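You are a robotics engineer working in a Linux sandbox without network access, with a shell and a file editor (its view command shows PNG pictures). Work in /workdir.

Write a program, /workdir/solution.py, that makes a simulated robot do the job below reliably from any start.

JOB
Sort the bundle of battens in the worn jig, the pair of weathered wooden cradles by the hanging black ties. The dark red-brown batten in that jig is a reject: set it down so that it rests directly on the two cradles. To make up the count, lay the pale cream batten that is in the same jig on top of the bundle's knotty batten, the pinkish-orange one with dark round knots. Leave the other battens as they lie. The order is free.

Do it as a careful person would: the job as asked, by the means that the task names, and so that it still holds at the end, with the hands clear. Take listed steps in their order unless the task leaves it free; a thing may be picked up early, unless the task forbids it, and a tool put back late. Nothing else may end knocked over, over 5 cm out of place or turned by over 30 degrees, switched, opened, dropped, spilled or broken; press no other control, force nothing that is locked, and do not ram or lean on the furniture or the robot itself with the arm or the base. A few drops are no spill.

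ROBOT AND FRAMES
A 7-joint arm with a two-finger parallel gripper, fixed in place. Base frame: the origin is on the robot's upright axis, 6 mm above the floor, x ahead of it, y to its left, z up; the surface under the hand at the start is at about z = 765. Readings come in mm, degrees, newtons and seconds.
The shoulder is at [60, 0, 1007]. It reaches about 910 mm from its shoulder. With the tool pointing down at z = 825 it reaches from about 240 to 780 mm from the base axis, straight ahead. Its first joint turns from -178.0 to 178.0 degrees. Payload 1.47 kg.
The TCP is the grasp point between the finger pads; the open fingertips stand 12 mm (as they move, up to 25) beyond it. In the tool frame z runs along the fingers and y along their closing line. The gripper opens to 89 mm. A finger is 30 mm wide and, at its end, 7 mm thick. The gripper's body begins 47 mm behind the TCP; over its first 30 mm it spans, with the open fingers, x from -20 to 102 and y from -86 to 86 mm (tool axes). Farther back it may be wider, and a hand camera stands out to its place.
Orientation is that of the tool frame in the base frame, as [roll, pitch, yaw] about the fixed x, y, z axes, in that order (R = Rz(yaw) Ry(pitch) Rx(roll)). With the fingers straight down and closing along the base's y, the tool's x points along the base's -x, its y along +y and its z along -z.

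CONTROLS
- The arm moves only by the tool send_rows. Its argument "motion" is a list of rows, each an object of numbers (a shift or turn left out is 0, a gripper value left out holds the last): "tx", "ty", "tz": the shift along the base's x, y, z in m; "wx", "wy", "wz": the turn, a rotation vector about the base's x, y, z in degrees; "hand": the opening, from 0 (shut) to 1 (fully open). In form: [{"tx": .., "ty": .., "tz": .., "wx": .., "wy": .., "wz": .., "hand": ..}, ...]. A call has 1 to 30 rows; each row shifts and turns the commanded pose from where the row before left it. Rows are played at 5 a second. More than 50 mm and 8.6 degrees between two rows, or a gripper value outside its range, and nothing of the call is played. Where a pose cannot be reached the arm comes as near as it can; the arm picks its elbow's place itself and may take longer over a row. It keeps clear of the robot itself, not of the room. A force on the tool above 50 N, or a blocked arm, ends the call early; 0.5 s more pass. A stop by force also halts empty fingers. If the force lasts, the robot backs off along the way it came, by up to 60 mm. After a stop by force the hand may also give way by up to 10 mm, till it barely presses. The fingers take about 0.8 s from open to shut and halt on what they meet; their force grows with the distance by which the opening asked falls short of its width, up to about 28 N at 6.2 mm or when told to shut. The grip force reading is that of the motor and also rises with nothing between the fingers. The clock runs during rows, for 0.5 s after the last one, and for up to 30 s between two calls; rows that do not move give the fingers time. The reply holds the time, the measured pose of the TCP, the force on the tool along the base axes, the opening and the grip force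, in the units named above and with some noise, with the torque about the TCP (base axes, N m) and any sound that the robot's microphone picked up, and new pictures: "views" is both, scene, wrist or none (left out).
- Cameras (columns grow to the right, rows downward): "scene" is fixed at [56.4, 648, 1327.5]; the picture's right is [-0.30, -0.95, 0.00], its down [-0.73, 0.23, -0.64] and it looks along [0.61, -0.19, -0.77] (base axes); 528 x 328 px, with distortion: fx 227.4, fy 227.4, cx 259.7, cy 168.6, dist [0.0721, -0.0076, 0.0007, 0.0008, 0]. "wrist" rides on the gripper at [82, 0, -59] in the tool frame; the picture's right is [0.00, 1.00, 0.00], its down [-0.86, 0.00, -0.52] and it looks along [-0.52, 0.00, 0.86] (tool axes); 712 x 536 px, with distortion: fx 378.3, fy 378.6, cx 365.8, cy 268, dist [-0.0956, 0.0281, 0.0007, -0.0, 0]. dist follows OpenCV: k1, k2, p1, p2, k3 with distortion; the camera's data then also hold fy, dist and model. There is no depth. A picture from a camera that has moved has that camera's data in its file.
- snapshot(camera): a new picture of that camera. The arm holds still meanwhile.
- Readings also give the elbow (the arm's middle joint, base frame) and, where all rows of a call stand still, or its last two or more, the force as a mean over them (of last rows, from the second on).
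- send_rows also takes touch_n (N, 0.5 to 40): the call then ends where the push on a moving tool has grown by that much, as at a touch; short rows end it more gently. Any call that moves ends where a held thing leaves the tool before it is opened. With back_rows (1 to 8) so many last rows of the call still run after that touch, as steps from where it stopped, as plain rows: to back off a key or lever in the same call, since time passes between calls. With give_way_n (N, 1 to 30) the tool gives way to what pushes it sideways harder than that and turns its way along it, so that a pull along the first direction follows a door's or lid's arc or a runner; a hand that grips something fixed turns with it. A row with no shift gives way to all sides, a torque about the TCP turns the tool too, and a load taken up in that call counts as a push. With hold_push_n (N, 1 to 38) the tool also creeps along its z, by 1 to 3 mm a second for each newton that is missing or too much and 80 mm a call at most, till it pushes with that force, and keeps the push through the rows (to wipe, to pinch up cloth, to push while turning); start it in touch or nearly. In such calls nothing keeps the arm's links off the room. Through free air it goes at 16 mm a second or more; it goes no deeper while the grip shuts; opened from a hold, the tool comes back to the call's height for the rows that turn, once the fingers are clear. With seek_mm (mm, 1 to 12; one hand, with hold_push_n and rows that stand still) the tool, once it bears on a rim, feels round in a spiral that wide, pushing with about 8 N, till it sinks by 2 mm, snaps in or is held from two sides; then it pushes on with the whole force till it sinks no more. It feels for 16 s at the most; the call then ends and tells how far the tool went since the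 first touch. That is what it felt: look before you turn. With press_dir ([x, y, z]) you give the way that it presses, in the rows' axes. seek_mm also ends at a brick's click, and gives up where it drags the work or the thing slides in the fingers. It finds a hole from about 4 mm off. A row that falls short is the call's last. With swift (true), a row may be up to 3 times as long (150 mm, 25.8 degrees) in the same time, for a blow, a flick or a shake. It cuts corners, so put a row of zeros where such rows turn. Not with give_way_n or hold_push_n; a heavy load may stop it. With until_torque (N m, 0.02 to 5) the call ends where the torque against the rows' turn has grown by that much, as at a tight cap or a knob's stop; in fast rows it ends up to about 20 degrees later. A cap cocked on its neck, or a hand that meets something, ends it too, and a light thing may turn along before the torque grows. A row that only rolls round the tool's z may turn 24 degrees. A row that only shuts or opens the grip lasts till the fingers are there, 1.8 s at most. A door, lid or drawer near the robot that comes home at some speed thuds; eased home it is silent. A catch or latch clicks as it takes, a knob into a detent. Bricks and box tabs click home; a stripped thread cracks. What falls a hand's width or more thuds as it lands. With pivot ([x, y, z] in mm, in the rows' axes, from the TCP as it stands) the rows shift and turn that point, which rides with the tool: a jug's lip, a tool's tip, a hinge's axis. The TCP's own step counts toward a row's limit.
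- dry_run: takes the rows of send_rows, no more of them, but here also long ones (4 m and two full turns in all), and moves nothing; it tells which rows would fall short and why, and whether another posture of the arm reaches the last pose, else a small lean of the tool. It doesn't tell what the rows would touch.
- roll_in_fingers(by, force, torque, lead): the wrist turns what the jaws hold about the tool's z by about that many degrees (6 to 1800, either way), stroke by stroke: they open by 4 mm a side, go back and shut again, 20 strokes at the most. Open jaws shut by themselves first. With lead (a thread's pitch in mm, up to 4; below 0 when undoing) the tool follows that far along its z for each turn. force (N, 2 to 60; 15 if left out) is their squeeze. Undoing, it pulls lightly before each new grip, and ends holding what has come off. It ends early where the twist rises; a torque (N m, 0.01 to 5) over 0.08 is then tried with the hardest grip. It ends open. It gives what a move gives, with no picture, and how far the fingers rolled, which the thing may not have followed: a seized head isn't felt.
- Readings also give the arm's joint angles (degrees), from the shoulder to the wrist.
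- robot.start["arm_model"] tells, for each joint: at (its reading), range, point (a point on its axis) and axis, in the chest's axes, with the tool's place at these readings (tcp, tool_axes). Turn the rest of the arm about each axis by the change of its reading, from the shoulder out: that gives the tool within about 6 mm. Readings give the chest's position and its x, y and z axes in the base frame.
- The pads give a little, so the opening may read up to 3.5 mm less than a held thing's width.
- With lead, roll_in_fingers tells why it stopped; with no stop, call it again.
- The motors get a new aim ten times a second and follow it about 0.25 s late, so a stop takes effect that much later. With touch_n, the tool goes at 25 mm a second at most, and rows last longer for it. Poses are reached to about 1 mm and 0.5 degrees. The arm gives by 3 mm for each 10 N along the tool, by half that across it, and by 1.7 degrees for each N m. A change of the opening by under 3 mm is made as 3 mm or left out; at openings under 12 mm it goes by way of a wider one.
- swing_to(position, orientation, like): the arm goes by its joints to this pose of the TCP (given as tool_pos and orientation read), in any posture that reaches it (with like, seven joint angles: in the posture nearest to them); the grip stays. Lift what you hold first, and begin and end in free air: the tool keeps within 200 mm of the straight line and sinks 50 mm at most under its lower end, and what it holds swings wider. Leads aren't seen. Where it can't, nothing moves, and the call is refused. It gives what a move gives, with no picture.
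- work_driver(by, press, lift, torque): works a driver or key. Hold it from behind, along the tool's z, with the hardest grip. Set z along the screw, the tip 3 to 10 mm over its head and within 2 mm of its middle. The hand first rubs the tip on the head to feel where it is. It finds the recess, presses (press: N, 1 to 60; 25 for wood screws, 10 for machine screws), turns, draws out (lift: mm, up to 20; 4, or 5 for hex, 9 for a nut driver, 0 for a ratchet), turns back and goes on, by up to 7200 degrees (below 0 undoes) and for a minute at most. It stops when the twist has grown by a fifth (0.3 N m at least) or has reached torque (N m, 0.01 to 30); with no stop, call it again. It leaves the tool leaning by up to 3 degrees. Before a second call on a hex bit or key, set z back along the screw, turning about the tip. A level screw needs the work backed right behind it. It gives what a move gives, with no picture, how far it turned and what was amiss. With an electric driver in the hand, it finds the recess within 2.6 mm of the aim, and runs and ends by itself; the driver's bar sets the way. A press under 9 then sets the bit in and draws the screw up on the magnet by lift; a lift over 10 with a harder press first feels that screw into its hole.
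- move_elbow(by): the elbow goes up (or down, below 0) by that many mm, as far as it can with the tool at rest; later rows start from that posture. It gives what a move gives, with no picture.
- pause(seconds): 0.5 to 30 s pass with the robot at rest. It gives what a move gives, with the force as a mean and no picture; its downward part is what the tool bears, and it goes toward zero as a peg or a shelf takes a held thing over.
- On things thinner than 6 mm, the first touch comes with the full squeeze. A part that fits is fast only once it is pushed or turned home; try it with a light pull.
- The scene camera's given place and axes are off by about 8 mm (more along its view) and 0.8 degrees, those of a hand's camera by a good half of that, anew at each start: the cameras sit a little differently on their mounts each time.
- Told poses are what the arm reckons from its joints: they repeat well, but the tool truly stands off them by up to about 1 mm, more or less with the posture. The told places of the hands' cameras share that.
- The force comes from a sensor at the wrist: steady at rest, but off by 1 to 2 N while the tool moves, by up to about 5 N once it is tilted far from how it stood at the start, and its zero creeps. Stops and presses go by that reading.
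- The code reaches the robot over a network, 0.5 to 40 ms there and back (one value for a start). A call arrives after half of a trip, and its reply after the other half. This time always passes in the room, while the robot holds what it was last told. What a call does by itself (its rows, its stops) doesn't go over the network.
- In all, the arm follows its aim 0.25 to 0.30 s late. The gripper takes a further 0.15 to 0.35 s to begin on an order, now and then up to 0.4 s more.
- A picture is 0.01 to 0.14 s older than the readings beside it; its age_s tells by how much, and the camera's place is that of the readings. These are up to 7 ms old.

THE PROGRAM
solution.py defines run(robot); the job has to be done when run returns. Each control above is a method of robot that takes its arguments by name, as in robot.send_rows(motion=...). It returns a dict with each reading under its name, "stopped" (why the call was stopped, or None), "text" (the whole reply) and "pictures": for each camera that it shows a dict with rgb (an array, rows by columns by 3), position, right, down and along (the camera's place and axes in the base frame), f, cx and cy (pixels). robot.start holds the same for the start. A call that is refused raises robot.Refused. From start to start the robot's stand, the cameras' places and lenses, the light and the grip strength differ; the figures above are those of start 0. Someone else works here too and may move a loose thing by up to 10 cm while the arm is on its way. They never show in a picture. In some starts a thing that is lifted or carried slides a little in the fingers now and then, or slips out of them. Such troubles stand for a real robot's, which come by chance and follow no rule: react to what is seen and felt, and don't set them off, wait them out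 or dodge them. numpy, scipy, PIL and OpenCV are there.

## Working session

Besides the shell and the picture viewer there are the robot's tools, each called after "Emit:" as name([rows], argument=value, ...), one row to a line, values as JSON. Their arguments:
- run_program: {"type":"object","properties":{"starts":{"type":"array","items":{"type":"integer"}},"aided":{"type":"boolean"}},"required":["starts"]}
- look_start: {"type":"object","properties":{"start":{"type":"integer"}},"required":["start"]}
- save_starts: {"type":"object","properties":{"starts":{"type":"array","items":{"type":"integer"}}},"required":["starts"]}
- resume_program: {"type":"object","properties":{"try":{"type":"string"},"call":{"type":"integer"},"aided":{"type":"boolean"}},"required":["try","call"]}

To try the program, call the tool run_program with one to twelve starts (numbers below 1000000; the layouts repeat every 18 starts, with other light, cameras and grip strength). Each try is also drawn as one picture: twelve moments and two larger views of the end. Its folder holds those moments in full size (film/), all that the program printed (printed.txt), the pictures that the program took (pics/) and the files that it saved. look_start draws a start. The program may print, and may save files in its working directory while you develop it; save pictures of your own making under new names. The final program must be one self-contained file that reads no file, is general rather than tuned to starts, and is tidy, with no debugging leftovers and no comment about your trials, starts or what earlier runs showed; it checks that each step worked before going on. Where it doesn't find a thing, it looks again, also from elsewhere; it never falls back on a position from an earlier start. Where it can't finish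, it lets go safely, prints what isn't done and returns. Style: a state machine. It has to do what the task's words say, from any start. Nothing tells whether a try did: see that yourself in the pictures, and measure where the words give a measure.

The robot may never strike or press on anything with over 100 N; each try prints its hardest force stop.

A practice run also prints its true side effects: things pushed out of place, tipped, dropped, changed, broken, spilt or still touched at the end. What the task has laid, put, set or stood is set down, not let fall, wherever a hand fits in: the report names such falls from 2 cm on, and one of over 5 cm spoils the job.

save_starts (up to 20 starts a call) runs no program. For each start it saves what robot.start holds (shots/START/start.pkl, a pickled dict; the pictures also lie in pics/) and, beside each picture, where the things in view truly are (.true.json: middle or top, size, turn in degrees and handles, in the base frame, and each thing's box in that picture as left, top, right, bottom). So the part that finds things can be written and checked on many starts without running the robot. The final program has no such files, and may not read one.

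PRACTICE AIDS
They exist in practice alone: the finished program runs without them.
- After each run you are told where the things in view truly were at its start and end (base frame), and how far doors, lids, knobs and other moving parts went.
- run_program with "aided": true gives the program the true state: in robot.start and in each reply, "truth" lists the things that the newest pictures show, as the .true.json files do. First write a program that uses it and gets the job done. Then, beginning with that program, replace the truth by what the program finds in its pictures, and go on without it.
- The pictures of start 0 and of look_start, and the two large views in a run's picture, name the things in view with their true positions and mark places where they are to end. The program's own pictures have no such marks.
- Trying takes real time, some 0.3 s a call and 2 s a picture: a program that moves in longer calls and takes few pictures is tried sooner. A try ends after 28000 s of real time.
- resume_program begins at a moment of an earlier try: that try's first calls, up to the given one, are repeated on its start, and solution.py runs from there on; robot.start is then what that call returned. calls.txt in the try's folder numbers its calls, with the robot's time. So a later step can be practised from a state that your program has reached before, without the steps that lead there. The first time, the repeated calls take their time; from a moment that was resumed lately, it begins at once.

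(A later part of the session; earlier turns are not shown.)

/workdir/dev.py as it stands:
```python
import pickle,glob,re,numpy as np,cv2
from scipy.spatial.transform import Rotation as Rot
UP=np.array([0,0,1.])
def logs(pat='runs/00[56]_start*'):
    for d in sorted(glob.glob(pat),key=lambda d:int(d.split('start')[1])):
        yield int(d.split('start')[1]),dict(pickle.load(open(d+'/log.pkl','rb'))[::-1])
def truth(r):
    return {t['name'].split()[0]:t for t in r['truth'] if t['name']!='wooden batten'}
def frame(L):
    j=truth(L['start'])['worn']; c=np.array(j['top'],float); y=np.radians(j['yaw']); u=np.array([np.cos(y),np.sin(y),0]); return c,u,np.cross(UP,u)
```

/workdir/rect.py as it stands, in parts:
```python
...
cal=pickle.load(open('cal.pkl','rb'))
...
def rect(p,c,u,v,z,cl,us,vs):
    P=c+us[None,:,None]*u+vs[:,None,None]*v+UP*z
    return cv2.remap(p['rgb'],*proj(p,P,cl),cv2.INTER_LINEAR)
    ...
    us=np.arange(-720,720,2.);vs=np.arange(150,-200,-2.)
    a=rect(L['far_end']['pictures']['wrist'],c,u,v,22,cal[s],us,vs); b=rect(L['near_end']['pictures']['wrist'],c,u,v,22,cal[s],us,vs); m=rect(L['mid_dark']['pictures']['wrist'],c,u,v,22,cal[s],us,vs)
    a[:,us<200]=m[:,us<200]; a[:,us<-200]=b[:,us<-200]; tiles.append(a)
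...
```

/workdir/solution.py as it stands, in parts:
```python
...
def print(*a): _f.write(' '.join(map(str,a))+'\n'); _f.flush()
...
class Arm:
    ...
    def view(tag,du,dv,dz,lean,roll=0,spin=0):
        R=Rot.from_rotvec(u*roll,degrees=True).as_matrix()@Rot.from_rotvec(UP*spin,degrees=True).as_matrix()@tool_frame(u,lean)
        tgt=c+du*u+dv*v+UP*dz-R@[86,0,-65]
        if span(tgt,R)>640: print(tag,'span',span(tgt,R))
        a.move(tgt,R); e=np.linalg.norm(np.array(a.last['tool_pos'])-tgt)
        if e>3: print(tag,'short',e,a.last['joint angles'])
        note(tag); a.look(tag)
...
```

View /workdir/dbg/r.png

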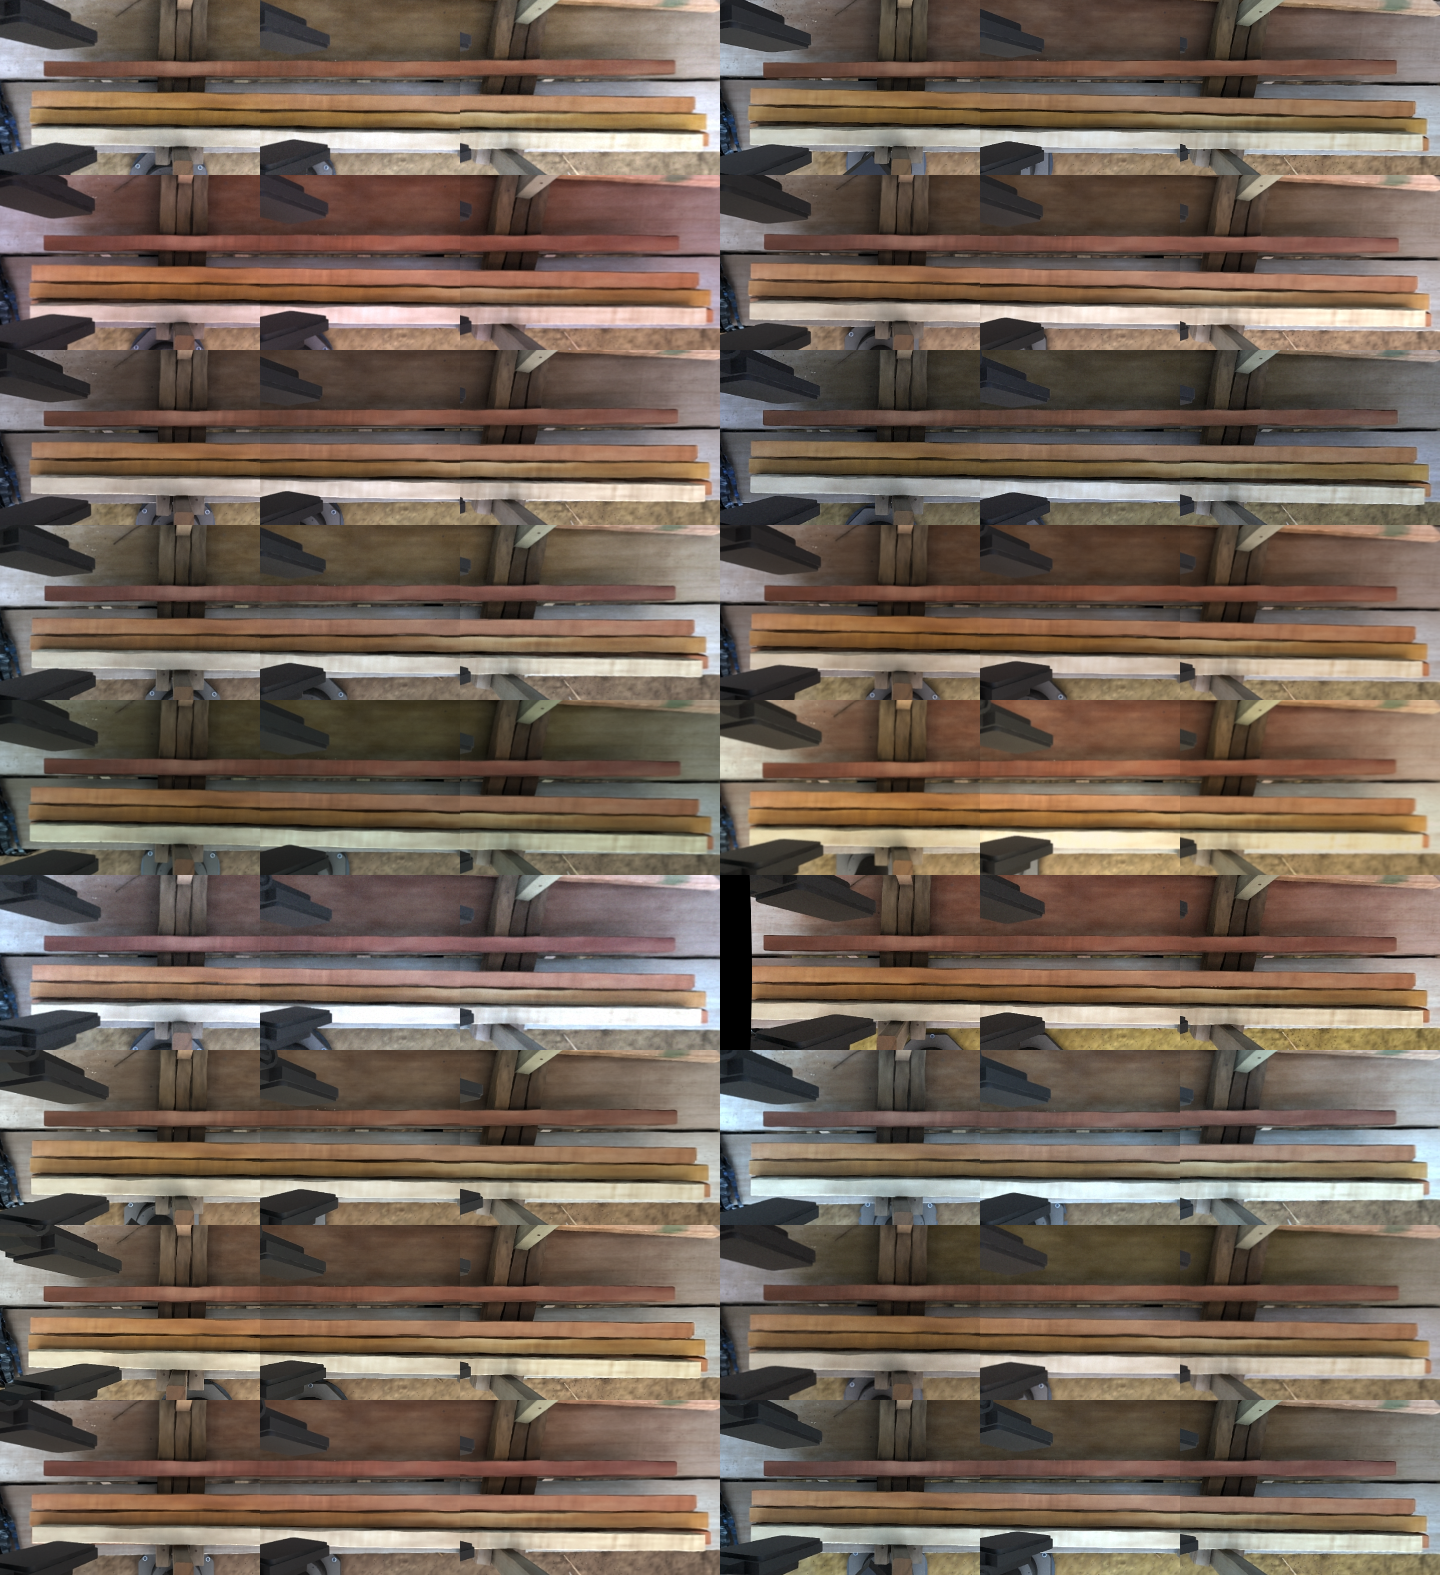

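```bash
cd /workdir; cat > z.py <<'E'
from rect import *
T=[]
for s,L in logs():
    if s not in(3,11): continue
    c,u,v=frame(L); col=[]
    us=np.arange(-700,700,2.)
    for tag,v0,z in (('mid',-119,44),('side',-119,44),('near',-119,44),('far',-119,44),('mid',-50,66),('side',-50,66),('mid',65,22),('side',65,22),('mid_dark',-119,66),('mid_dark',15,22)):
        vs=np.arange(v0+36,v0-36,-.5)
        im=rect(L[tag]['pictures']['wrist'],c,u,v,z,cal[s],us,vs)
        for e in(72-32,72+32): im[e,::20]=(0,255,0); im[e,1::20]=(0,255,0)
        cv2.putText(im,tag,(2,12),0,.5,(255,255,255)); col.append(im)
    T.append(np.vstack(col))
cv2.imwrite('dbg/r.png',np.hstack(T)[...,::-1])
E
python3 z.py
```

```text
(no output)
```

View /workdir/dbg/r.png

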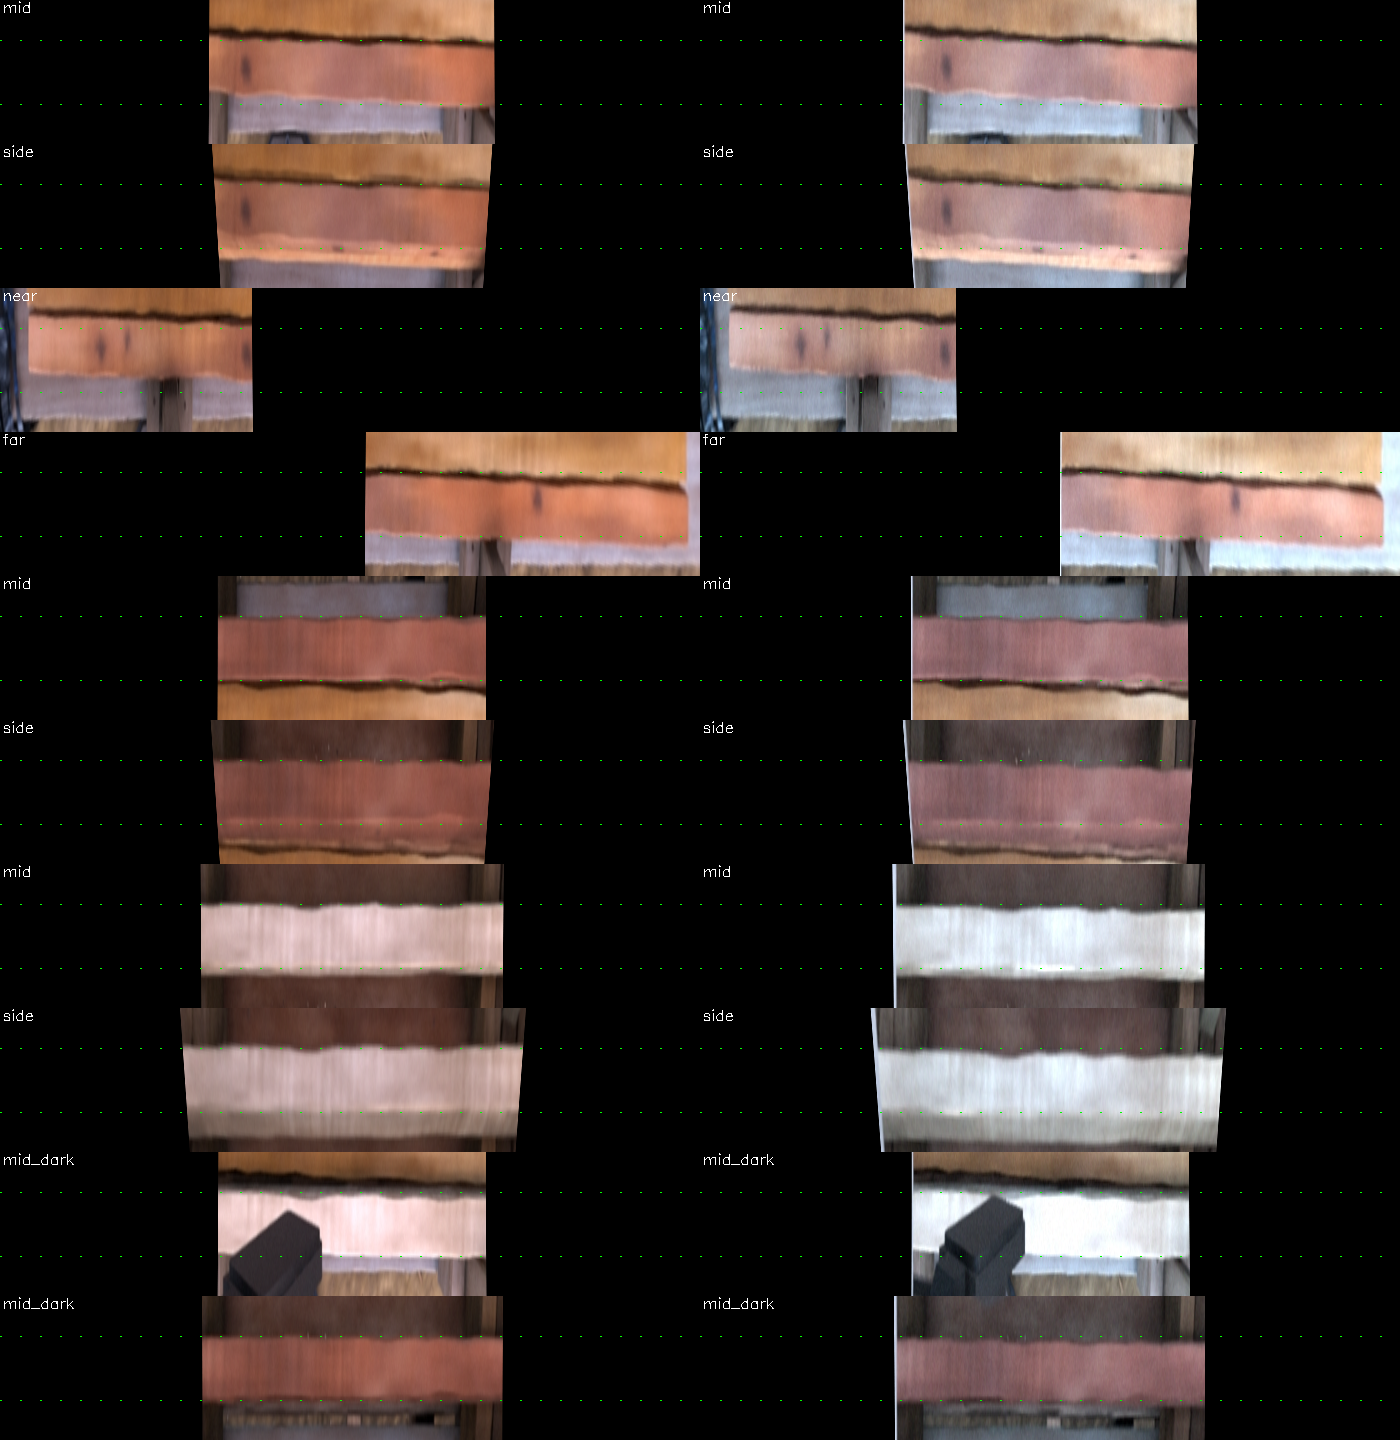

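```bash
cd /workdir; cat > vision.py <<'E'
import itertools
from dataclasses import dataclass, replace

import cv2
import numpy as np
from scipy import ndimage
from scipy.optimize import least_squares
from scipy.spatial.transform import Rotation

UP = np.array([0.0, 0.0, 1.0])

# Nominal sizes (mm). They only seed the searches; the real ones are measured.
WIDTH, THICKNESS, LENGTH = 32.0, 22.0, 1280.0
BUNDLE_LEVEL = 870.0

# Colours as tones (log brightness, log red/green, log green/blue), relative to the knotty batten.
KNOTTY_TONE = np.array([4.88, 0.27, 0.16])
TONE_OFFSET = {
    "knotty": np.array([0.0, 0.0, 0.0]),
    "yellow": np.array([-0.10, 0.0, 0.26]),
    "dark": np.array([-0.21, 0.11, 0.0]),
    "pale": np.array([0.39, -0.24, -0.11]),
}
TONE_SPREAD = np.array([0.22, 0.07, 0.08])
EDGE_STEP = np.array([0.16, 0.06, 0.07])


def unit(vector):
    return vector / np.linalg.norm(vector)


def heading(degrees):
    return np.array([np.cos(np.radians(degrees)), np.sin(np.radians(degrees)), 0.0])


def turn(vector_degrees):
    return Rotation.from_rotvec(vector_degrees, degrees=True).as_matrix()


def likeness(tone, wanted, spread=TONE_SPREAD):
    """1 where a tone is the wanted one, falling to 0 for other tones and unseen places."""
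    return np.nan_to_num(np.exp(-0.5 * (((tone - wanted) / spread) ** 2).sum(-1)))


def contrast(first, second):
    """0 for equal tones, rising towards 1 for clearly different ones."""
    step = np.nan_to_num((((first - second) / EDGE_STEP) ** 2).sum(-1))
    return step / (step + 1.0)


class View:
    """A picture with its camera. `mount` corrects the told camera: a shift (mm) and a turn (degrees)."""

    def __init__(self, picture, mount=None):
        self.rgb = picture["rgb"]
        self.lens = np.array([[picture["f"], 0, picture["cx"]],
                              [0, picture.get("fy", picture["f"]), picture["cy"]], [0, 0, 1]], float)
        self.dist = np.array(picture.get("dist", np.zeros(5)), float)
        self.told_place = np.array(picture["position"], float)
        told = np.column_stack([picture["right"], picture["down"], picture["along"]])
        self.told_axes = Rotation.from_matrix(told).as_matrix()
        self.correct(np.zeros(6) if mount is None else mount)
        log = np.log(cv2.GaussianBlur(self.rgb.astype(np.float32), (0, 0), 0.7) + 6.0)
        self.tone = np.dstack([log.mean(2), log[..., 0] - log[..., 1], log[..., 1] - log[..., 2]])

    def corrected(self, mount):
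        return self.told_place + self.told_axes @ mount[:3], self.told_axes @ turn(mount[3:])

    def correct(self, mount):
        self.place, self.axes = self.corrected(mount)

    def sample(self, points):
        """The tones seen at a 2-D array of points of the room; NaN outside the picture."""
        local = ((points - self.place) @ self.axes).astype(np.float32)
        depth = np.maximum(local[..., 2], 1.0)
        x, y = local[..., 0] / depth, local[..., 1] / depth
        r2 = np.minimum(x * x + y * y, 4.0)
        k1, k2, p1, p2, k3 = self.dist[:5]
        gain = 1 + r2 * (k1 + r2 * (k2 + r2 * k3))
        column = (x * gain + 2 * p1 * x * y + p2 * (r2 + 2 * x * x)) * self.lens[0, 0] + self.lens[0, 2]
        row = (y * gain + 2 * p2 * x * y + p1 * (r2 + 2 * y * y)) * self.lens[1, 1] + self.lens[1, 2]
        column[r2 >= 4.0] = -10
        return cv2.remap(self.tone, column.astype(np.float32), row.astype(np.float32), cv2.INTER_LINEAR,
                         borderMode=cv2.BORDER_CONSTANT, borderValue=(np.nan,) * 3)

    def features(self):
        """Pixels, viewing rays (camera axes) and descriptors of the picture's marked points."""
        grey = cv2.cvtColor(self.rgb, cv2.COLOR_RGB2GRAY)
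        points, descriptors = cv2.SIFT_create(2000, contrastThreshold=0.015).detectAndCompute(grey, None)
        if len(points) < 10:
            return None
        pixels = np.array([point.pt for point in points])
        flat = cv2.undistortPointsIter(pixels[:, None], self.lens, self.dist, None, None, (3, 20, 1e-6))[:, 0]
        rays = np.column_stack([flat, np.ones(len(flat))])
        return pixels, rays / np.linalg.norm(rays, axis=1, keepdims=True), descriptors


@dataclass
class Jig:
    """The jig's frame: u along the bundle, away from the robot; v across, towards the free part of the cradles.
    The origin lies on top of the bundle's middle batten."""
    origin: np.ndarray
    u: np.ndarray
    v: np.ndarray
    tone: np.ndarray

    def point(self, u, v, z):
        u, v, z = (np.asarray(value, float)[..., None] for value in (u, v, z))
        return self.origin + u * self.u + v * self.v + z * UP

    def coordinates(self, point):
        return (point - self.origin) @ np.column_stack([self.u, self.v, UP])


def find_bundle(view):
    """Looks for the long stripes of the bundle (knotty, yellow, dark, side by side).
    Returns the length over which they show, and the jig's frame."""
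    cell, half = 4.0, 1400.0
    ticks = np.arange(-half, half + 1, cell)
    x, y = np.meshgrid(ticks, ticks)
    layers = [view.sample(np.dstack([x, y, np.full_like(x, BUNDLE_LEVEL + rise)])) for rise in (0, THICKNESS)]
    along, across = np.meshgrid(ticks[::5], ticks, indexing="ij")
    spacing = int(round(WIDTH / cell))

    def stripes(yaw):
        u, v = heading(yaw), heading(yaw + 90)
        maps = [((along * u[k] + across * v[k] + half) / cell).astype(np.float32) for k in (0, 1)]
        lower, upper = (cv2.remap(layer, *maps, cv2.INTER_LINEAR, borderValue=(np.nan,) * 3) for layer in layers)
        lower, upper = ((tone + np.roll(tone, 1, 1) + np.roll(tone, -1, 1)) / 3 for tone in (lower, upper))
        for side in (1, -1):
            knotty, dark = np.roll(lower, side * spacing, 1), np.roll(upper, -side * (spacing + 1), 1)
            match = (likeness(lower - knotty, TONE_OFFSET["yellow"]) * likeness(dark - knotty, TONE_OFFSET["dark"])
                     * likeness(knotty, KNOTTY_TONE, (0.5, 0.2, 0.2)))
            column = int(match.sum(0).argmax())
            yield match[:, column].sum(), yaw, side, column, match[:, column], knotty[:, column]

    def best(yaws):
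        return max((found for yaw in yaws for found in stripes(yaw)), key=lambda found: found[0])

    yaw = best(np.arange(0, 180, 2.0))[1]
    score, yaw, side, column, match, tones = best(yaw + np.arange(-1.5, 1.6, 0.5))
    if score < 1:
        return 0.0, None
    showing = match > 0.25 * match.max()
    first, last = np.percentile(along[showing, 0], (3, 97))
    u, v = heading(yaw), heading(yaw + 90)
    origin = u * (first + last) / 2 + v * ticks[column] + UP * BUNDLE_LEVEL
    return score * 5 * cell, Jig(origin, u if u @ origin > 0 else -u, side * v, np.median(tones[showing], axis=0))
E
cat > t1.py <<'E'
from dev import *
from vision import *
import time
np.set_printoptions(precision=2,suppress=True,linewidth=200)
for s,L in logs():
    c,u,v=frame(L); o=[]
    t=time.time()
    for tag,cam in(('start','scene'),('start','wrist'),('high','wrist'),('mid','wrist'),('far_end','wrist')):
        sc,j=find_bundle(View(L[tag]['pictures'][cam]))
        if j is None: o.append('%-28s'%'none'); continue
        d=j.origin-c; o.append('%4.0f u%5.0f v%5.0f y%5.1f %+d'%(sc,d@u,d@v,np.degrees(np.arctan2(j.u@v,j.u@u)),np.sign(j.v@v)))
    print('%2d'%s,' | '.join(o),round(time.time()-t,1))
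E
python3 t1.py
```

```text
 1   94 u -218 v  -75 y  1.5 +1 |  100 u  -57 v  -78 y  1.0 +1 |  178 u   47 v -100 y -1.0 +1 |  140 u   18 v  -88 y -3.5 +1 | none                         11.7
 2  206 u -228 v  -82 y  0.0 +1 |  148 u  -31 v  -73 y -1.0 +1 |  152 u   11 v  -96 y -3.0 +1 |  140 u    5 v  -91 y -3.5 +1 | none                         11.5
 3  259 u   84 v -103 y -1.0 +1 |  121 u  -44 v  -72 y  1.0 +1 |  129 u -172 v  -88 y -1.5 +1 |  130 u   14 v  -88 y -3.0 +1 | none                         11.1
 4  210 u   49 v -100 y -2.0 +1 |   50 u   18 v  -56 y-13.5 +1 |  167 u  -21 v  -93 y -2.0 +1 |  193 u  -76 v  -91 y  2.5 +1 | none                         11.8
 5  269 u   81 v  -97 y -0.0 +1 |   85 u   57 v  -81 y -6.5 +1 |  167 u   73 v -101 y -0.5 +1 |  171 u  -18 v  -91 y -2.5 +1 | none                         11.5
 6  242 u    9 v -104 y -1.0 +1 |  118 u  -36 v  -92 y -0.0 +1 |  163 u -197 v  -82 y  0.5 +1 |  126 u  -51 v  -86 y  1.5 +1 | none                         11.4
 7  221 u  169 v  -92 y -0.0 +1 |  166 u  -67 v  -83 y  3.0 +1 |  130 u    8 v  -86 y -1.0 +1 |  169 u   -2 v  -90 y -1.0 +1 | none                         11.2
 8  209 u -197 v  -81 y  0.0 +1 |   74 u  -79 v  -79 y -0.5 +1 |  201 u  255 v  -98 y -1.0 +1 |  125 u  -38 v  -93 y -1.0 +1 | none                         11.1
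 9  219 u   28 v  -94 y -1.5 +1 |  164 u   58 v  -95 y -1.5 +1 |  197 u  271 v -103 y -1.0 +1 |  153 u    6 v  -95 y -2.5 +1 | none                         11.0
10  221 u -149 v  -91 y -0.5 +1 |  101 u -104 v  -89 y  1.0 +1 |  100 u -235 v  -86 y  0.5 +1 |  137 u  -39 v  -91 y -2.0 +1 | none                         11.0
11  213 u  -27 v  -93 y -1.0 +1 |  106 u  -61 v -104 y -1.5 +1 |   86 u   -7 v  -91 y -3.0 +1 |  105 u  -40 v  -88 y -1.5 +1 | none                         11.3
12  188 u -107 v  -72 y -0.0 +1 |  111 u   14 v  -69 y -2.5 +1 |  172 u -102 v  -89 y -1.5 +1 |  162 u  -80 v  -87 y  3.0 +1 | none                         10.9
13  105 u -260 v  -88 y  0.5 +1 |   93 u -159 v  -94 y -1.0 +1 |  225 u  141 v  -91 y -1.0 +1 |  178 u  -39 v  -96 y -1.0 +1 | none                         10.8
14  257 u   14 v -102 y -1.0 +1 |   66 u   25 v  -81 y -5.0 +1 |  116 u  208 v  -97 y -1.0 +1 |  132 u  -65 v  -94 y  3.0 +1 | none                         10.9
15  174 u -254 v  -92 y -0.5 +1 |   38 u -469 v  -84 y-180.0 +1 |  223 u   54 v  -97 y -1.5 +1 |  169 u  -88 v  -84 y  2.0 +1 | none                         10.7
16  159 u  -98 v  -95 y  0.5 +1 |  143 u  -67 v  -87 y  3.0 +1 |  217 u  178 v  -93 y -1.0 +1 |  182 u  -47 v  -93 y -1.0 +1 | none                         10.8
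17  271 u   56 v  -88 y -0.5 +1 |  140 u  -13 v  -88 y -2.0 +1 |  190 u  186 v  -98 y -1.0 +1 |  189 u    3 v  -93 y -1.5 +1 | none                         11.0
18  263 u    4 v  -78 y -0.0 +1 |   86 u   -3 v -102 y -0.5 +1 |  206 u  141 v  -92 y -1.0 +1 |  190 u   12 v  -84 y -2.5 +1 | none                         11.5
```

```bash
cd /workdir; cat > t2.py <<'E'
from dev import *
from vision import *
np.set_printoptions(precision=2,suppress=True,linewidth=220)
cal=pickle.load(open('cal.pkl','rb'))
acc={}
for s,L in logs():
    c,u,v=frame(L); m=np.r_[cal[s][0],cal[s][1]]
    j=Jig(c,u,v,None)
    def tone(tag,v0,k,z,us):
        V=View(L[tag]['pictures']['wrist'],m)
        U,W=np.meshgrid(us,np.arange(-6,7,2.),indexing='ij')
        return V.sample(j.point(U,v0+k*U+W,z)).mean(1)
    ref=np.nanmedian(tone('mid',-85,-.012,44,np.arange(-250,250,5.)),0)
    for nm,v0,k,z,tags in(('knot',-118,-.012,44,('near','mid','far','side','spin')),('yel',-85,-.012,44,('near','mid','far','side','spin')),('dark',-50,0,66,('near','mid','far','side','spin')),('pale',65,0,22,('near','mid','far','side','spin')),('pale2',-119,-.012,66,('near_end','mid_dark','far_end')),('dark2',15,0,22,('near_end','mid_dark','far_end')),('third',-52,-.012,44,('near_end','mid_dark','far_end')),('stain',100,0,-60,('mid_dark',))):
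        for tag in tags:
            us={'near':np.arange(-600,-250,10.),'mid':np.arange(-250,250,10.),'far':np.arange(200,600,10.)}.get(tag.split('_')[0],np.arange(-250,250,10.))
            if nm=='pale2' and tag=='mid_dark': us=np.arange(0,250,10.)
            acc.setdefault((nm,tag),[]).append(tone(tag,v0,k,z,us)-ref)
    acc.setdefault(('ref',''),[]).append(ref[None])
for k,a in acc.items():
    a=np.array(a); f=a.reshape(-1,3)
    print('%-18s'%(k,),'med',np.nanmedian(f,0),'p10',np.nanpercentile(f,10,0),'p90',np.nanpercentile(f,90,0),'start sd',np.nanstd(np.nanmedian(a,1),0))
E
python3 t2.py
```

```text
('knot', 'near')   med [ 0.09 -0.   -0.2 ] p10 [-0.05 -0.05 -0.27] p90 [ 0.28  0.02 -0.13] start sd [0.07 0.01 0.03]
('knot', 'mid')    med [ 0.11 -0.   -0.25] p10 [-0.07 -0.04 -0.33] p90 [ 0.19  0.07 -0.17] start sd [0.02 0.01 0.03]
('knot', 'far')    med [ 0.16  0.06 -0.18] p10 [-0.01  0.01 -0.23] p90 [ 0.29  0.11 -0.14] start sd [0.05 0.01 0.02]
('knot', 'side')   med [ 0.09 -0.   -0.25] p10 [-0.09 -0.04 -0.33] p90 [ 0.22  0.07 -0.17] start sd [0.07 0.01 0.03]
('knot', 'spin')   med [ 0.09 -0.01 -0.26] p10 [-0.59 -0.14 -0.39] p90 [ 0.21  0.07 -0.17] start sd [0.06 0.01 0.04]
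('yel', 'near')    med [-0.13  0.02  0.01] p10 [-0.24 -0.01 -0.07] p90 [-0.    0.04  0.05] start sd [0.07 0.   0.01]
('yel', 'mid')     med [ 0. -0.  0.] p10 [-0.09 -0.11 -0.15] p90 [0.32 0.02 0.04] start sd [0. 0. 0.]
('yel', 'far')     med [ 0.23 -0.08 -0.07] p10 [ 0.11 -0.13 -0.17] p90 [ 0.36 -0.04 -0.03] start sd [0.05 0.01 0.02]
('yel', 'side')    med [ 0.01 -0.   -0.  ] p10 [-0.13 -0.11 -0.15] p90 [0.3  0.01 0.04] start sd [0.06 0.   0.  ]
('yel', 'spin')    med [ 0.01 -0.   -0.  ] p10 [-0.12 -0.11 -0.15] p90 [0.3  0.02 0.04] start sd [0.06 0.   0.  ]
('dark', 'near')   med [-0.16  0.05 -0.31] p10 [-0.34 -0.01 -0.36] p90 [ 0.06  0.08 -0.26] start sd [0.07 0.01 0.03]
('dark', 'mid')    med [-0.14  0.09 -0.27] p10 [-0.27  0.05 -0.31] p90 [-0.01  0.12 -0.24] start sd [0.02 0.01 0.03]
('dark', 'far')    med [-0.11  0.09 -0.3 ] p10 [-0.2   0.04 -0.36] p90 [-0.03  0.12 -0.25] start sd [0.05 0.01 0.03]
('dark', 'side')   med [-0.15  0.08 -0.27] p10 [-0.32  0.05 -0.32] p90 [-0.    0.12 -0.24] start sd [0.07 0.01 0.03]
('dark', 'spin')   med [-0.15  0.08 -0.27] p10 [-0.31  0.05 -0.32] p90 [-0.    0.11 -0.24] start sd [0.06 0.01 0.03]
('pale', 'near')   med [ 0.42 -0.25 -0.34] p10 [ 0.31 -0.29 -0.44] p90 [ 0.54 -0.22 -0.29] start sd [0.07 0.02 0.06]
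('pale', 'mid')    med [ 0.49 -0.25 -0.36] p10 [ 0.39 -0.29 -0.46] p90 [ 0.56 -0.22 -0.29] start sd [0.03 0.03 0.06]
('pale', 'far')    med [ 0.5  -0.24 -0.32] p10 [ 0.4  -0.27 -0.41] p90 [ 0.57 -0.21 -0.26] start sd [0.05 0.02 0.06]
('pale', 'side')   med [ 0.46 -0.25 -0.36] p10 [ 0.35 -0.29 -0.46] p90 [ 0.59 -0.22 -0.29] start sd [0.06 0.03 0.06]
('pale', 'spin')   med [ 0.47 -0.25 -0.36] p10 [ 0.35 -0.29 -0.46] p90 [ 0.57 -0.22 -0.3 ] start sd [0.06 0.03 0.06]
('pale2', 'near_end') med [ 0.44 -0.26 -0.35] p10 [ 0.3  -0.29 -0.45] p90 [ 0.6  -0.22 -0.29] start sd [0.05 0.02 0.06]
('pale2', 'mid_dark') med [ 0.59 -0.25 -0.36] p10 [ 0.46 -0.29 -0.47] p90 [ 0.72 -0.22 -0.29] start sd [0.06 0.02 0.07]
('pale2', 'far_end') med [ 0.58 -0.25 -0.33] p10 [ 0.4  -0.28 -0.43] p90 [ 0.67 -0.22 -0.27] start sd [0.06 0.02 0.06]
('dark2', 'near_end') med [-0.23  0.05 -0.3 ] p10 [-0.43  0.   -0.35] p90 [-0.04  0.09 -0.26] start sd [0.05 0.02 0.03]
('dark2', 'mid_dark') med [-0.21  0.09 -0.27] p10 [-0.35  0.06 -0.31] p90 [-0.08  0.12 -0.23] start sd [0.05 0.01 0.03]
('dark2', 'far_end') med [-0.21  0.09 -0.3 ] p10 [-0.3   0.04 -0.35] p90 [-0.12  0.13 -0.25] start sd [0.05 0.02 0.03]
('third', 'near_end') med [ 0.02  0.   -0.09] p10 [-0.12 -0.04 -0.15] p90 [ 0.17  0.04 -0.06] start sd [0.06 0.01 0.01]
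('third', 'mid_dark') med [ 0.09 -0.01 -0.2 ] p10 [-0.01 -0.04 -0.27] p90 [ 0.19  0.03 -0.12] start sd [0.05 0.01 0.03]
('third', 'far_end') med [ 0.12 -0.01 -0.21] p10 [ 0.03 -0.03 -0.26] p90 [ 0.19  0.01 -0.18] start sd [0.05 0.01 0.03]
('stain', 'mid_dark') med [-0.48 -0.12 -0.3 ] p10 [-0.82 -0.29 -0.49] p90 [-0.31 -0.02 -0.12] start sd [0.07 0.06 0.08]
('ref', '')        med [4.79 0.28 0.45] p10 [4.64 0.23 0.33] p90 [4.88 0.35 0.53] start sd [0.11 0.06 0.09]
```

```bash
cd /workdir; python3 - <<'E'
s=open('vision.py').read()
a=s.index('# Colours as tones'); b=s.index('def unit')
s=s[:a]+'''# Colours are handled as tones: log brightness, log red/green, log green/blue. Light and white balance only shift
# them, so each batten's tone is given relative to the dark batten's, which is read off the pictures.
TONE_OFFSET = {
    "dark": np.array([0.0, 0.0, 0.0]),
    "knotty": np.array([0.26, -0.065, 0.07]),
    "pale": np.array([0.62, -0.335, -0.07]),
}
TONE_SPREAD = np.array([0.2, 0.075, 0.09])
EDGE_STEP = np.array([0.16, 0.06, 0.07])


'''+s[b:]
s=s.replace('''def likeness(''','''def ramp(value, low, high):
    return np.nan_to_num(np.clip((value - low) / (high - low), 0.0, 1.0))


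def likeness(''')
a=s.index('        lower, upper = ((tone + np.roll'); b=s.index('    def best(yaws)')
s=s[:a]+'''        yellow, upper = (sum(np.roll(tone, k, 1) for k in range(-2, 3)) / 5 for tone in (lower, upper))
        for side in (1, -1):
            knotty, dark = np.roll(yellow, side * spacing, 1), np.roll(upper, -side * (spacing + 1), 1)
            match = (ramp(yellow[..., 2] - dark[..., 2], 0.05, 0.25) * ramp(yellow[..., 2] - knotty[..., 2], 0.0, 0.18)
                     * ramp(knotty[..., 0] - dark[..., 0], 0.03, 0.2) * ramp(dark[..., 1] - yellow[..., 1], 0.0, 0.07)
                     * ramp(knotty[..., 1] - yellow[..., 1], -0.15, -0.04) * ramp(dark[..., 1], 0.08, 0.2))
            column = int(match.sum(0).argmax())
            yield match[:, column].sum(), yaw, side, column, match[:, column], dark[:, column]

'''+s[b:]
s+='''

@dataclass
class Batten:
    """A batten's top face in the jig's frame: its middle line is v + skew * u across and z + pitch * u up."""
    v: float
    skew: float
    z: float
    pitch: float
    width: float
    thickness: float
    near: float = np.nan
    far: float = np.nan
    clarity: float = 0.0

    def v_at(self, u):
        return self.v + self.skew * u

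    def z_at(self, u):
        return self.z + self.pitch * u

    @property
    def middle(self):
        return (self.near + self.far) / 2


def side_face(camera, v, z, thickness):
    """How far, on the plane of a top edge at (v, z), the lower edge under it appears from it."""
    return (camera[1] - v) * thickness / (camera[2] - z + thickness)


def stripe_evidence(view, jig, us, vs, zs, tone, width, thickness):
    """How much each place of a (u, v) grid looks like the middle of a batten's top of this tone.
    The grid's v rises evenly along its rows."""
    camera = jig.coordinates(view.place)
    step = vs[0, 1] - vs[0, 0]
    seen = view.sample(jig.point(us, vs, zs))
    hidden = np.isnan(seen[..., 0])
    inside = ndimage.uniform_filter1d(likeness(seen, tone), int((width - 6) / step) | 1, axis=1)
    reach = max(1, int(round(2.0 / step)))
    edges = contrast(np.roll(seen, reach, 1), np.roll(seen, -reach, 1))
    edges = ndimage.convolve1d(edges, np.array([0.25, 0.5, 0.25]), axis=1)
    rows, columns = np.indices(edges.shape)

    def edge_at(offset):
        return ndimage.map_coordinates(edges, [rows, columns + offset / step], order=1)

    outline = []
    for sign in (1, -1):
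        face = np.maximum(0.0, sign * side_face(camera, vs + sign * width / 2, zs, thickness))
        outline.append(np.maximum(edge_at(sign * width / 2), edge_at(sign * (width / 2 + face))))
    return np.where(hidden, np.nan, inside * np.sqrt(outline[0] * outline[1]))


def search_batten(views, jig, tone, across, heights, skews, pitches, width, thickness):
    """Tries all straight lines within these ranges and returns the one that looks most like the batten."""
    us, vs = np.meshgrid(np.arange(-800, 801, 20.0), np.arange(across[0] - 100, across[1] + 100, 2.0), indexing="ij")
    zs = np.arange(heights[0], heights[1] + 1, 4.0)
    evidence = np.array([np.nansum([stripe_evidence(view, jig, us, vs, z, tone, width, thickness) for view in views],
                                   axis=0) for z in zs])
    columns = np.flatnonzero((vs[0] >= across[0]) & (vs[0] <= across[1]))
    best_score, best = 0.0, None
    for skew, pitch in itertools.product(skews, pitches):
        total = np.zeros((len(zs), len(columns)))
        for row, u in enumerate(us[:, 0]):
            levels = np.clip(np.arange(len(zs)) + int(round(pitch * u / 4.0)), 0, len(zs) - 1)
            total += evidence[levels, row][:, np.clip(columns + int(round(skew * u / 2.0)), 0, vs.shape[1] - 1)]
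        total *= 1.0 - 2.0 * abs(pitch)
        if total.max() > best_score:
            level, column = np.unravel_index(total.argmax(), total.shape)
            best_score, best = total.max(), Batten(vs[0, columns[column]], skew, zs[level], pitch, width, thickness)
    return best


def outline_points(view, jig, batten, tone, window):
    """Points of the batten's outline in one picture: rows of u, v, z, side, and the camera's v and z."""
    camera = jig.coordinates(view.place)
    stations = np.arange(-800, 801, 10.0)
    offsets = np.arange(-50, 50.1, 0.5)
    us, across = np.meshgrid(stations, offsets, indexing="ij")
    seen = sum(view.sample(jig.point(us + du, batten.v_at(us + du) + across, batten.z_at(us + du)))
               for du in (-3.0, 0.0, 3.0)) / 3
    own = np.median(seen[:, np.abs(offsets) < batten.width / 4], axis=1)
    unlike = contrast(seen / 1.5, own[:, None] / 1.5)
    rise = np.roll(unlike, -3, 1) - np.roll(unlike, 3, 1)
    usable = (likeness(own, tone) > 0.15) & ~np.isnan(seen[..., 0]).any(1)
    points = []
    for row, sign in itertools.product(np.flatnonzero(usable), (1, -1)):
        u, v, z = stations[row], batten.v_at(stations[row]), batten.z_at(stations[row])
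        face = max(0.0, sign * side_face(camera, v + sign * batten.width / 2, z, batten.thickness))
        beyond = sign * offsets - batten.width / 2
        strength = np.where((beyond > -window) & (beyond < face + window), sign * rise[row], 0.0)
        if strength.max() > 0.2:
            points.append((u, v + offsets[strength.argmax()], z, sign, camera[1], camera[2]))
    return np.array(points).reshape(-1, 6)


def fit_batten(views, jig, batten, tone, leeway=(20.0, 0.05, 10.0, 0.005, 2.0)):
    """Fits v, skew, z, pitch and width to the outline in all pictures; `leeway` is how far each may stray."""
    names = ("v", "skew", "z", "pitch", "width")
    seed = np.array([getattr(batten, name) for name in names])

    def moved(change):
        return replace(batten, **dict(zip(names, seed + change * leeway)))

    def misfit(change):
        trial = moved(change)
        edge = trial.v_at(u) + sign * trial.width / 2
        upper, lower = (camera_v + (edge - camera_v) * (camera_z - z) / (camera_z - trial.z_at(u) + drop) - v
                        for drop in (0.0, trial.thickness))
        faces_camera = sign * (camera_v - edge) > 0
        return np.where(faces_camera & (np.abs(lower) < np.abs(upper) + 2.0), lower, upper)

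    def cost(change):
        error = misfit(change) / 2.0
        return np.r_[np.sign(error) * np.sqrt(np.log1p(error ** 2)), change]

    change = np.zeros(5)
    for window in (7.0, 5.0):
        points = np.vstack([outline_points(view, jig, moved(change), tone, window) for view in views])
        if len(points) < 12:
            return None
        u, v, z, sign, camera_v, camera_z = points.T
        change = least_squares(cost, change).x
    return moved(change)


def trace_batten(views, jig, batten, tone):
    """Follows the batten along its line. Fills in its ends, where they are seen, and how clearly it shows."""
    stations = np.arange(-1100, 1101, 3.0)
    us, across = np.meshgrid(stations, np.arange(-45, 45.1, 1.5), indexing="ij")
    middle = np.abs(across[0]) <= 3.1
    evidence = np.array([stripe_evidence(view, jig, us, batten.v_at(us) + across, batten.z_at(us), tone,
                                         batten.width, batten.thickness)[:, middle].max(1) for view in views])
    seen = ~np.isnan(evidence).all(0)
    evidence = np.nan_to_num(evidence).max(0)
    gain = np.where(seen, np.minimum(evidence, 0.45) - 0.25, 0.0).cumsum()
    last = int((gain - np.minimum.accumulate(gain)).argmax())
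    first = int(last - gain[last::-1].argmin())
    if not seen[first:last].any():
        return batten
    near = stations[first] + 1.5 if first > 6 and seen[first - 6:first].all() else np.nan
    far = stations[last] + 1.5 if last < len(seen) - 6 and seen[last:last + 6].all() else np.nan
    return replace(batten, near=near, far=far, clarity=evidence[first:last + 1].sum() * 3.0 / LENGTH)
'''
open('vision.py','w').write(s)
E
cat > t3.py <<'E'
from dev import *
from vision import *
import time,sys
np.set_printoptions(precision=2,suppress=True,linewidth=200)
cal=pickle.load(open('cal.pkl','rb'))
def show(nm,b,j,t,c,u,v):
    if b is None: return nm+' none'
    d=np.array(t['centre'])+UP*11; q=j.coordinates(d); yaw=np.degrees(np.arctan2(j.u[1],j.u[0])+np.arctan(b.skew))
    return '%s dv%5.1f dz%5.1f du%5.1f len%5.0f y%6.2f p%5.2f w%4.1f c%.2f'%(nm[0],b.v_at(q[0])-q[1],b.z_at(q[0])-q[2],b.middle-q[0],b.far-b.near-t['size'][0],yaw-np.degrees(np.arctan2(u[1],u[0])),np.degrees(b.pitch),b.width,b.clarity)
for s,L in logs():
    c,u,v=frame(L); m=np.r_[cal[s][0],cal[s][1]]
    t=time.time()
    V={k:View(L[k]['pictures']['wrist'],m) for k in('mid','near','far','spin','side','mid_dark','far_end','near_end')}
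    sc0,j=find_bundle(View(L['start']['pictures']['scene']))
    sc,j2=find_bundle(V['mid']); j.tone=j2.tone
    o=[]
    for nm,ac in(('knotty',(-60,-10)),('dark',(-90,260)),('pale',(-90,260))):
        vs=[V[k] for k in('mid','near','far','spin')]
        tone=j.tone+TONE_OFFSET[nm]
        b=search_batten(vs,j,tone,ac,(-50,60),np.arange(-.08,.081,.005),(0,),32,22)
        b=fit_batten(vs,j,b,tone); b=trace_batten(vs,j,b,tone)
        o.append(show(nm,b,j,truth(L['mid'])[nm],c,u,v))
    d=j2.origin-c
    print('%2d'%s,round(sc0),round(sc),'%5.1f'%np.degrees(np.arctan2(j2.u@v,j2.u@u)),' | '.join(o),round(time.time()-t,1))
E
python3 t3.py
```

```text
 1 223 336  -2.0 k dv  0.6 dz -2.2 du 20.4 len  -42 y -0.49 p-0.04 w27.0 c0.53 | d dv -1.2 dz -2.8 du -2.4 len   -4 y  0.02 p 0.06 w29.8 c0.59 | p dv  0.3 dz -6.2 du 13.8 len  -17 y -0.00 p 0.04 w30.4 c0.51 3.7
 2 493 320  -2.5 k dv -0.6 dz -0.9 du 11.3 len  -27 y -1.06 p-0.02 w27.0 c0.57 | d dv -1.5 dz -1.3 du -0.9 len   -1 y -0.53 p-0.09 w29.1 c0.60 | p dv  1.3 dz -5.2 du  3.8 len    7 y -0.39 p-0.38 w29.7 c0.58 3.5
 3 647 331  -2.0 k dv  1.1 dz -0.2 du 22.7 len  -36 y -0.63 p-0.02 w27.0 c0.55 | d dv -0.1 dz -0.4 du  2.9 len   -1 y -0.09 p-0.03 w29.3 c0.58 | p dv  4.1 dz -9.1 du  8.3 len   22 y  0.11 p-0.28 w28.6 c0.63 3.5
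 4 602 290  -2.0 k dv -1.3 dz  2.4 du 13.3 len  -33 y -1.08 p 0.11 w27.5 c0.58 | d dv -1.6 dz  0.9 du -2.1 len   -4 y -0.56 p 0.11 w29.6 c0.59 | p dv  1.5 dz -6.1 du  6.2 len   16 y -0.41 p-0.33 w29.0 c0.74 3.8
 5 593 300  -1.0 k dv  0.8 dz  0.5 du 10.1 len  -24 y -0.26 p 0.02 w26.9 c0.52 | d dv -0.4 dz -1.3 du 65.2 len -133 y  0.26 p 0.12 w29.6 c0.54 | p dv  2.0 dz -5.8 du  4.7 len   13 y  0.40 p-0.26 w29.6 c0.62 3.5
 6 377 324  -2.0 k dv  1.2 dz -1.7 du 49.0 len  -90 y -0.59 p-0.16 w27.4 c0.51 | d dv -0.3 dz -1.7 du -0.1 len    5 y  0.01 p-0.19 w29.7 c0.57 | p dv  1.6 dz -3.5 du 35.7 len  -47 y  0.25 p-0.57 w29.6 c0.45 3.5
 7 655 239  -1.5 k dv  0.7 dz -1.4 du 11.0 len  -27 y -0.10 p-0.09 w26.8 c0.58 | d dv -0.6 dz -1.9 du -1.7 len   -7 y  0.42 p 0.08 w29.5 c0.61 | p dv  1.7 dz -8.0 du  5.2 len   10 y  0.59 p-0.37 w28.8 c0.71 3.7
 8 436 359  -3.0 k dv  0.3 dz -0.1 du 44.1 len  -96 y -1.03 p 0.12 w26.8 c0.53 | d dv -1.3 dz -1.6 du -1.3 len   -4 y -0.54 p 0.07 w29.4 c0.60 | p dv  1.9 dz -9.3 du  8.9 len   13 y -0.39 p-0.33 w28.9 c0.66 3.5
 9 577 318  -2.0 k dv  0.9 dz  2.4 du 21.7 len  -42 y -1.08 p-0.15 w26.8 c0.56 | d dv  0.8 dz  3.1 du -0.7 len   -7 y -0.51 p-0.01 w28.9 c0.60 | p dv  3.4 dz -4.2 du  5.9 len   13 y -0.38 p-0.35 w28.5 c0.61 4.0
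10 542 349  -2.0 k dv  0.2 dz  4.5 du 18.0 len  -57 y -0.56 p-0.02 w26.1 c0.55 | d dv -1.6 dz  4.7 du -4.8 len  -16 y -0.04 p-0.05 w28.9 c0.57 | p dv -1.0 dz  1.3 du  5.2 len   -8 y  0.09 p-0.40 w28.2 c0.72 4.1
11 690 244  -1.0 k dv  0.6 dz -1.9 du 11.1 len  -24 y -0.79 p-0.07 w27.1 c0.58 | d dv -1.2 dz -2.7 du  1.0 len   -4 y -0.24 p-0.10 w29.3 c0.58 | p dv  1.6 dz-10.2 du  6.9 len   16 y -0.08 p-0.38 w29.5 c0.56 3.7
12 570 303  -1.0 k dv -0.7 dz -2.5 du 19.1 len  -39 y -0.55 p 0.07 w27.3 c0.59 | d dv -0.9 dz -4.1 du -0.0 len    2 y -0.04 p-0.09 w29.6 c0.64 | p dv  2.8 dz-10.5 du  5.0 len   19 y  0.07 p-0.29 w29.7 c0.79 3.7
13 282 318  -1.0 k dv  0.9 dz  0.3 du 12.3 len  -27 y -0.65 p-0.03 w27.0 c0.57 | d dv  0.0 dz -1.1 du -1.2 len   -4 y -0.14 p 0.13 w29.7 c0.61 | p dv  0.4 dz -1.4 du -0.9 len   -2 y -0.12 p 0.08 w30.1 c0.63 3.3
14 577 272  -2.0 k dv  1.5 dz  1.1 du  5.9 len  -27 y -0.18 p 0.11 w26.8 c0.58 | d dv  0.3 dz  0.5 du -6.7 len  -10 y  0.30 p 0.28 w29.6 c0.60 | p dv  1.7 dz -5.2 du  2.0 len   10 y  0.46 p-0.30 w29.3 c0.65 3.3
15 423 271  -2.0 k dv -0.9 dz -2.9 du-13.6 len  -27 y176.43 p 0.14 w27.5 c0.59 | d dv -1.6 dz -3.2 du  3.9 len   -4 y175.88 p-0.13 w29.5 c0.62 | p dv  1.5 dz-10.5 du -3.2 len   16 y175.75 p 0.32 w29.5 c0.79 3.1
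16 434 297  -2.0 k dv -0.1 dz -0.2 du 19.0 len  -39 y -0.75 p-0.08 w27.3 c0.55 | d dv -0.6 dz -1.2 du -5.0 len   -1 y -0.26 p 0.23 w30.3 c0.59 | p dv  3.3 dz -8.2 du  4.3 len   19 y -0.03 p-0.33 w28.8 c0.56 3.2
17 584 265  -1.5 k dv -0.3 dz -1.2 du 15.8 len  -33 y -0.05 p-0.02 w27.0 c0.59 | d dv -1.4 dz -2.8 du -2.0 len   -1 y  0.50 p 0.10 w29.3 c0.61 | p dv  1.6 dz -8.5 du  5.2 len   13 y  0.59 p-0.07 w29.9 c0.68 3.0
18 541 290  -2.0 k dv  0.0 dz -3.6 du 10.8 len  -18 y -0.77 p-0.12 w27.5 c0.62 | d dv  0.3 dz -4.3 du  1.0 len    2 y -0.20 p-0.18 w29.5 c0.63 | p dv  1.7 dz -8.3 du  4.0 len   16 y -0.06 p-0.39 w29.6 c0.75 3.0
```

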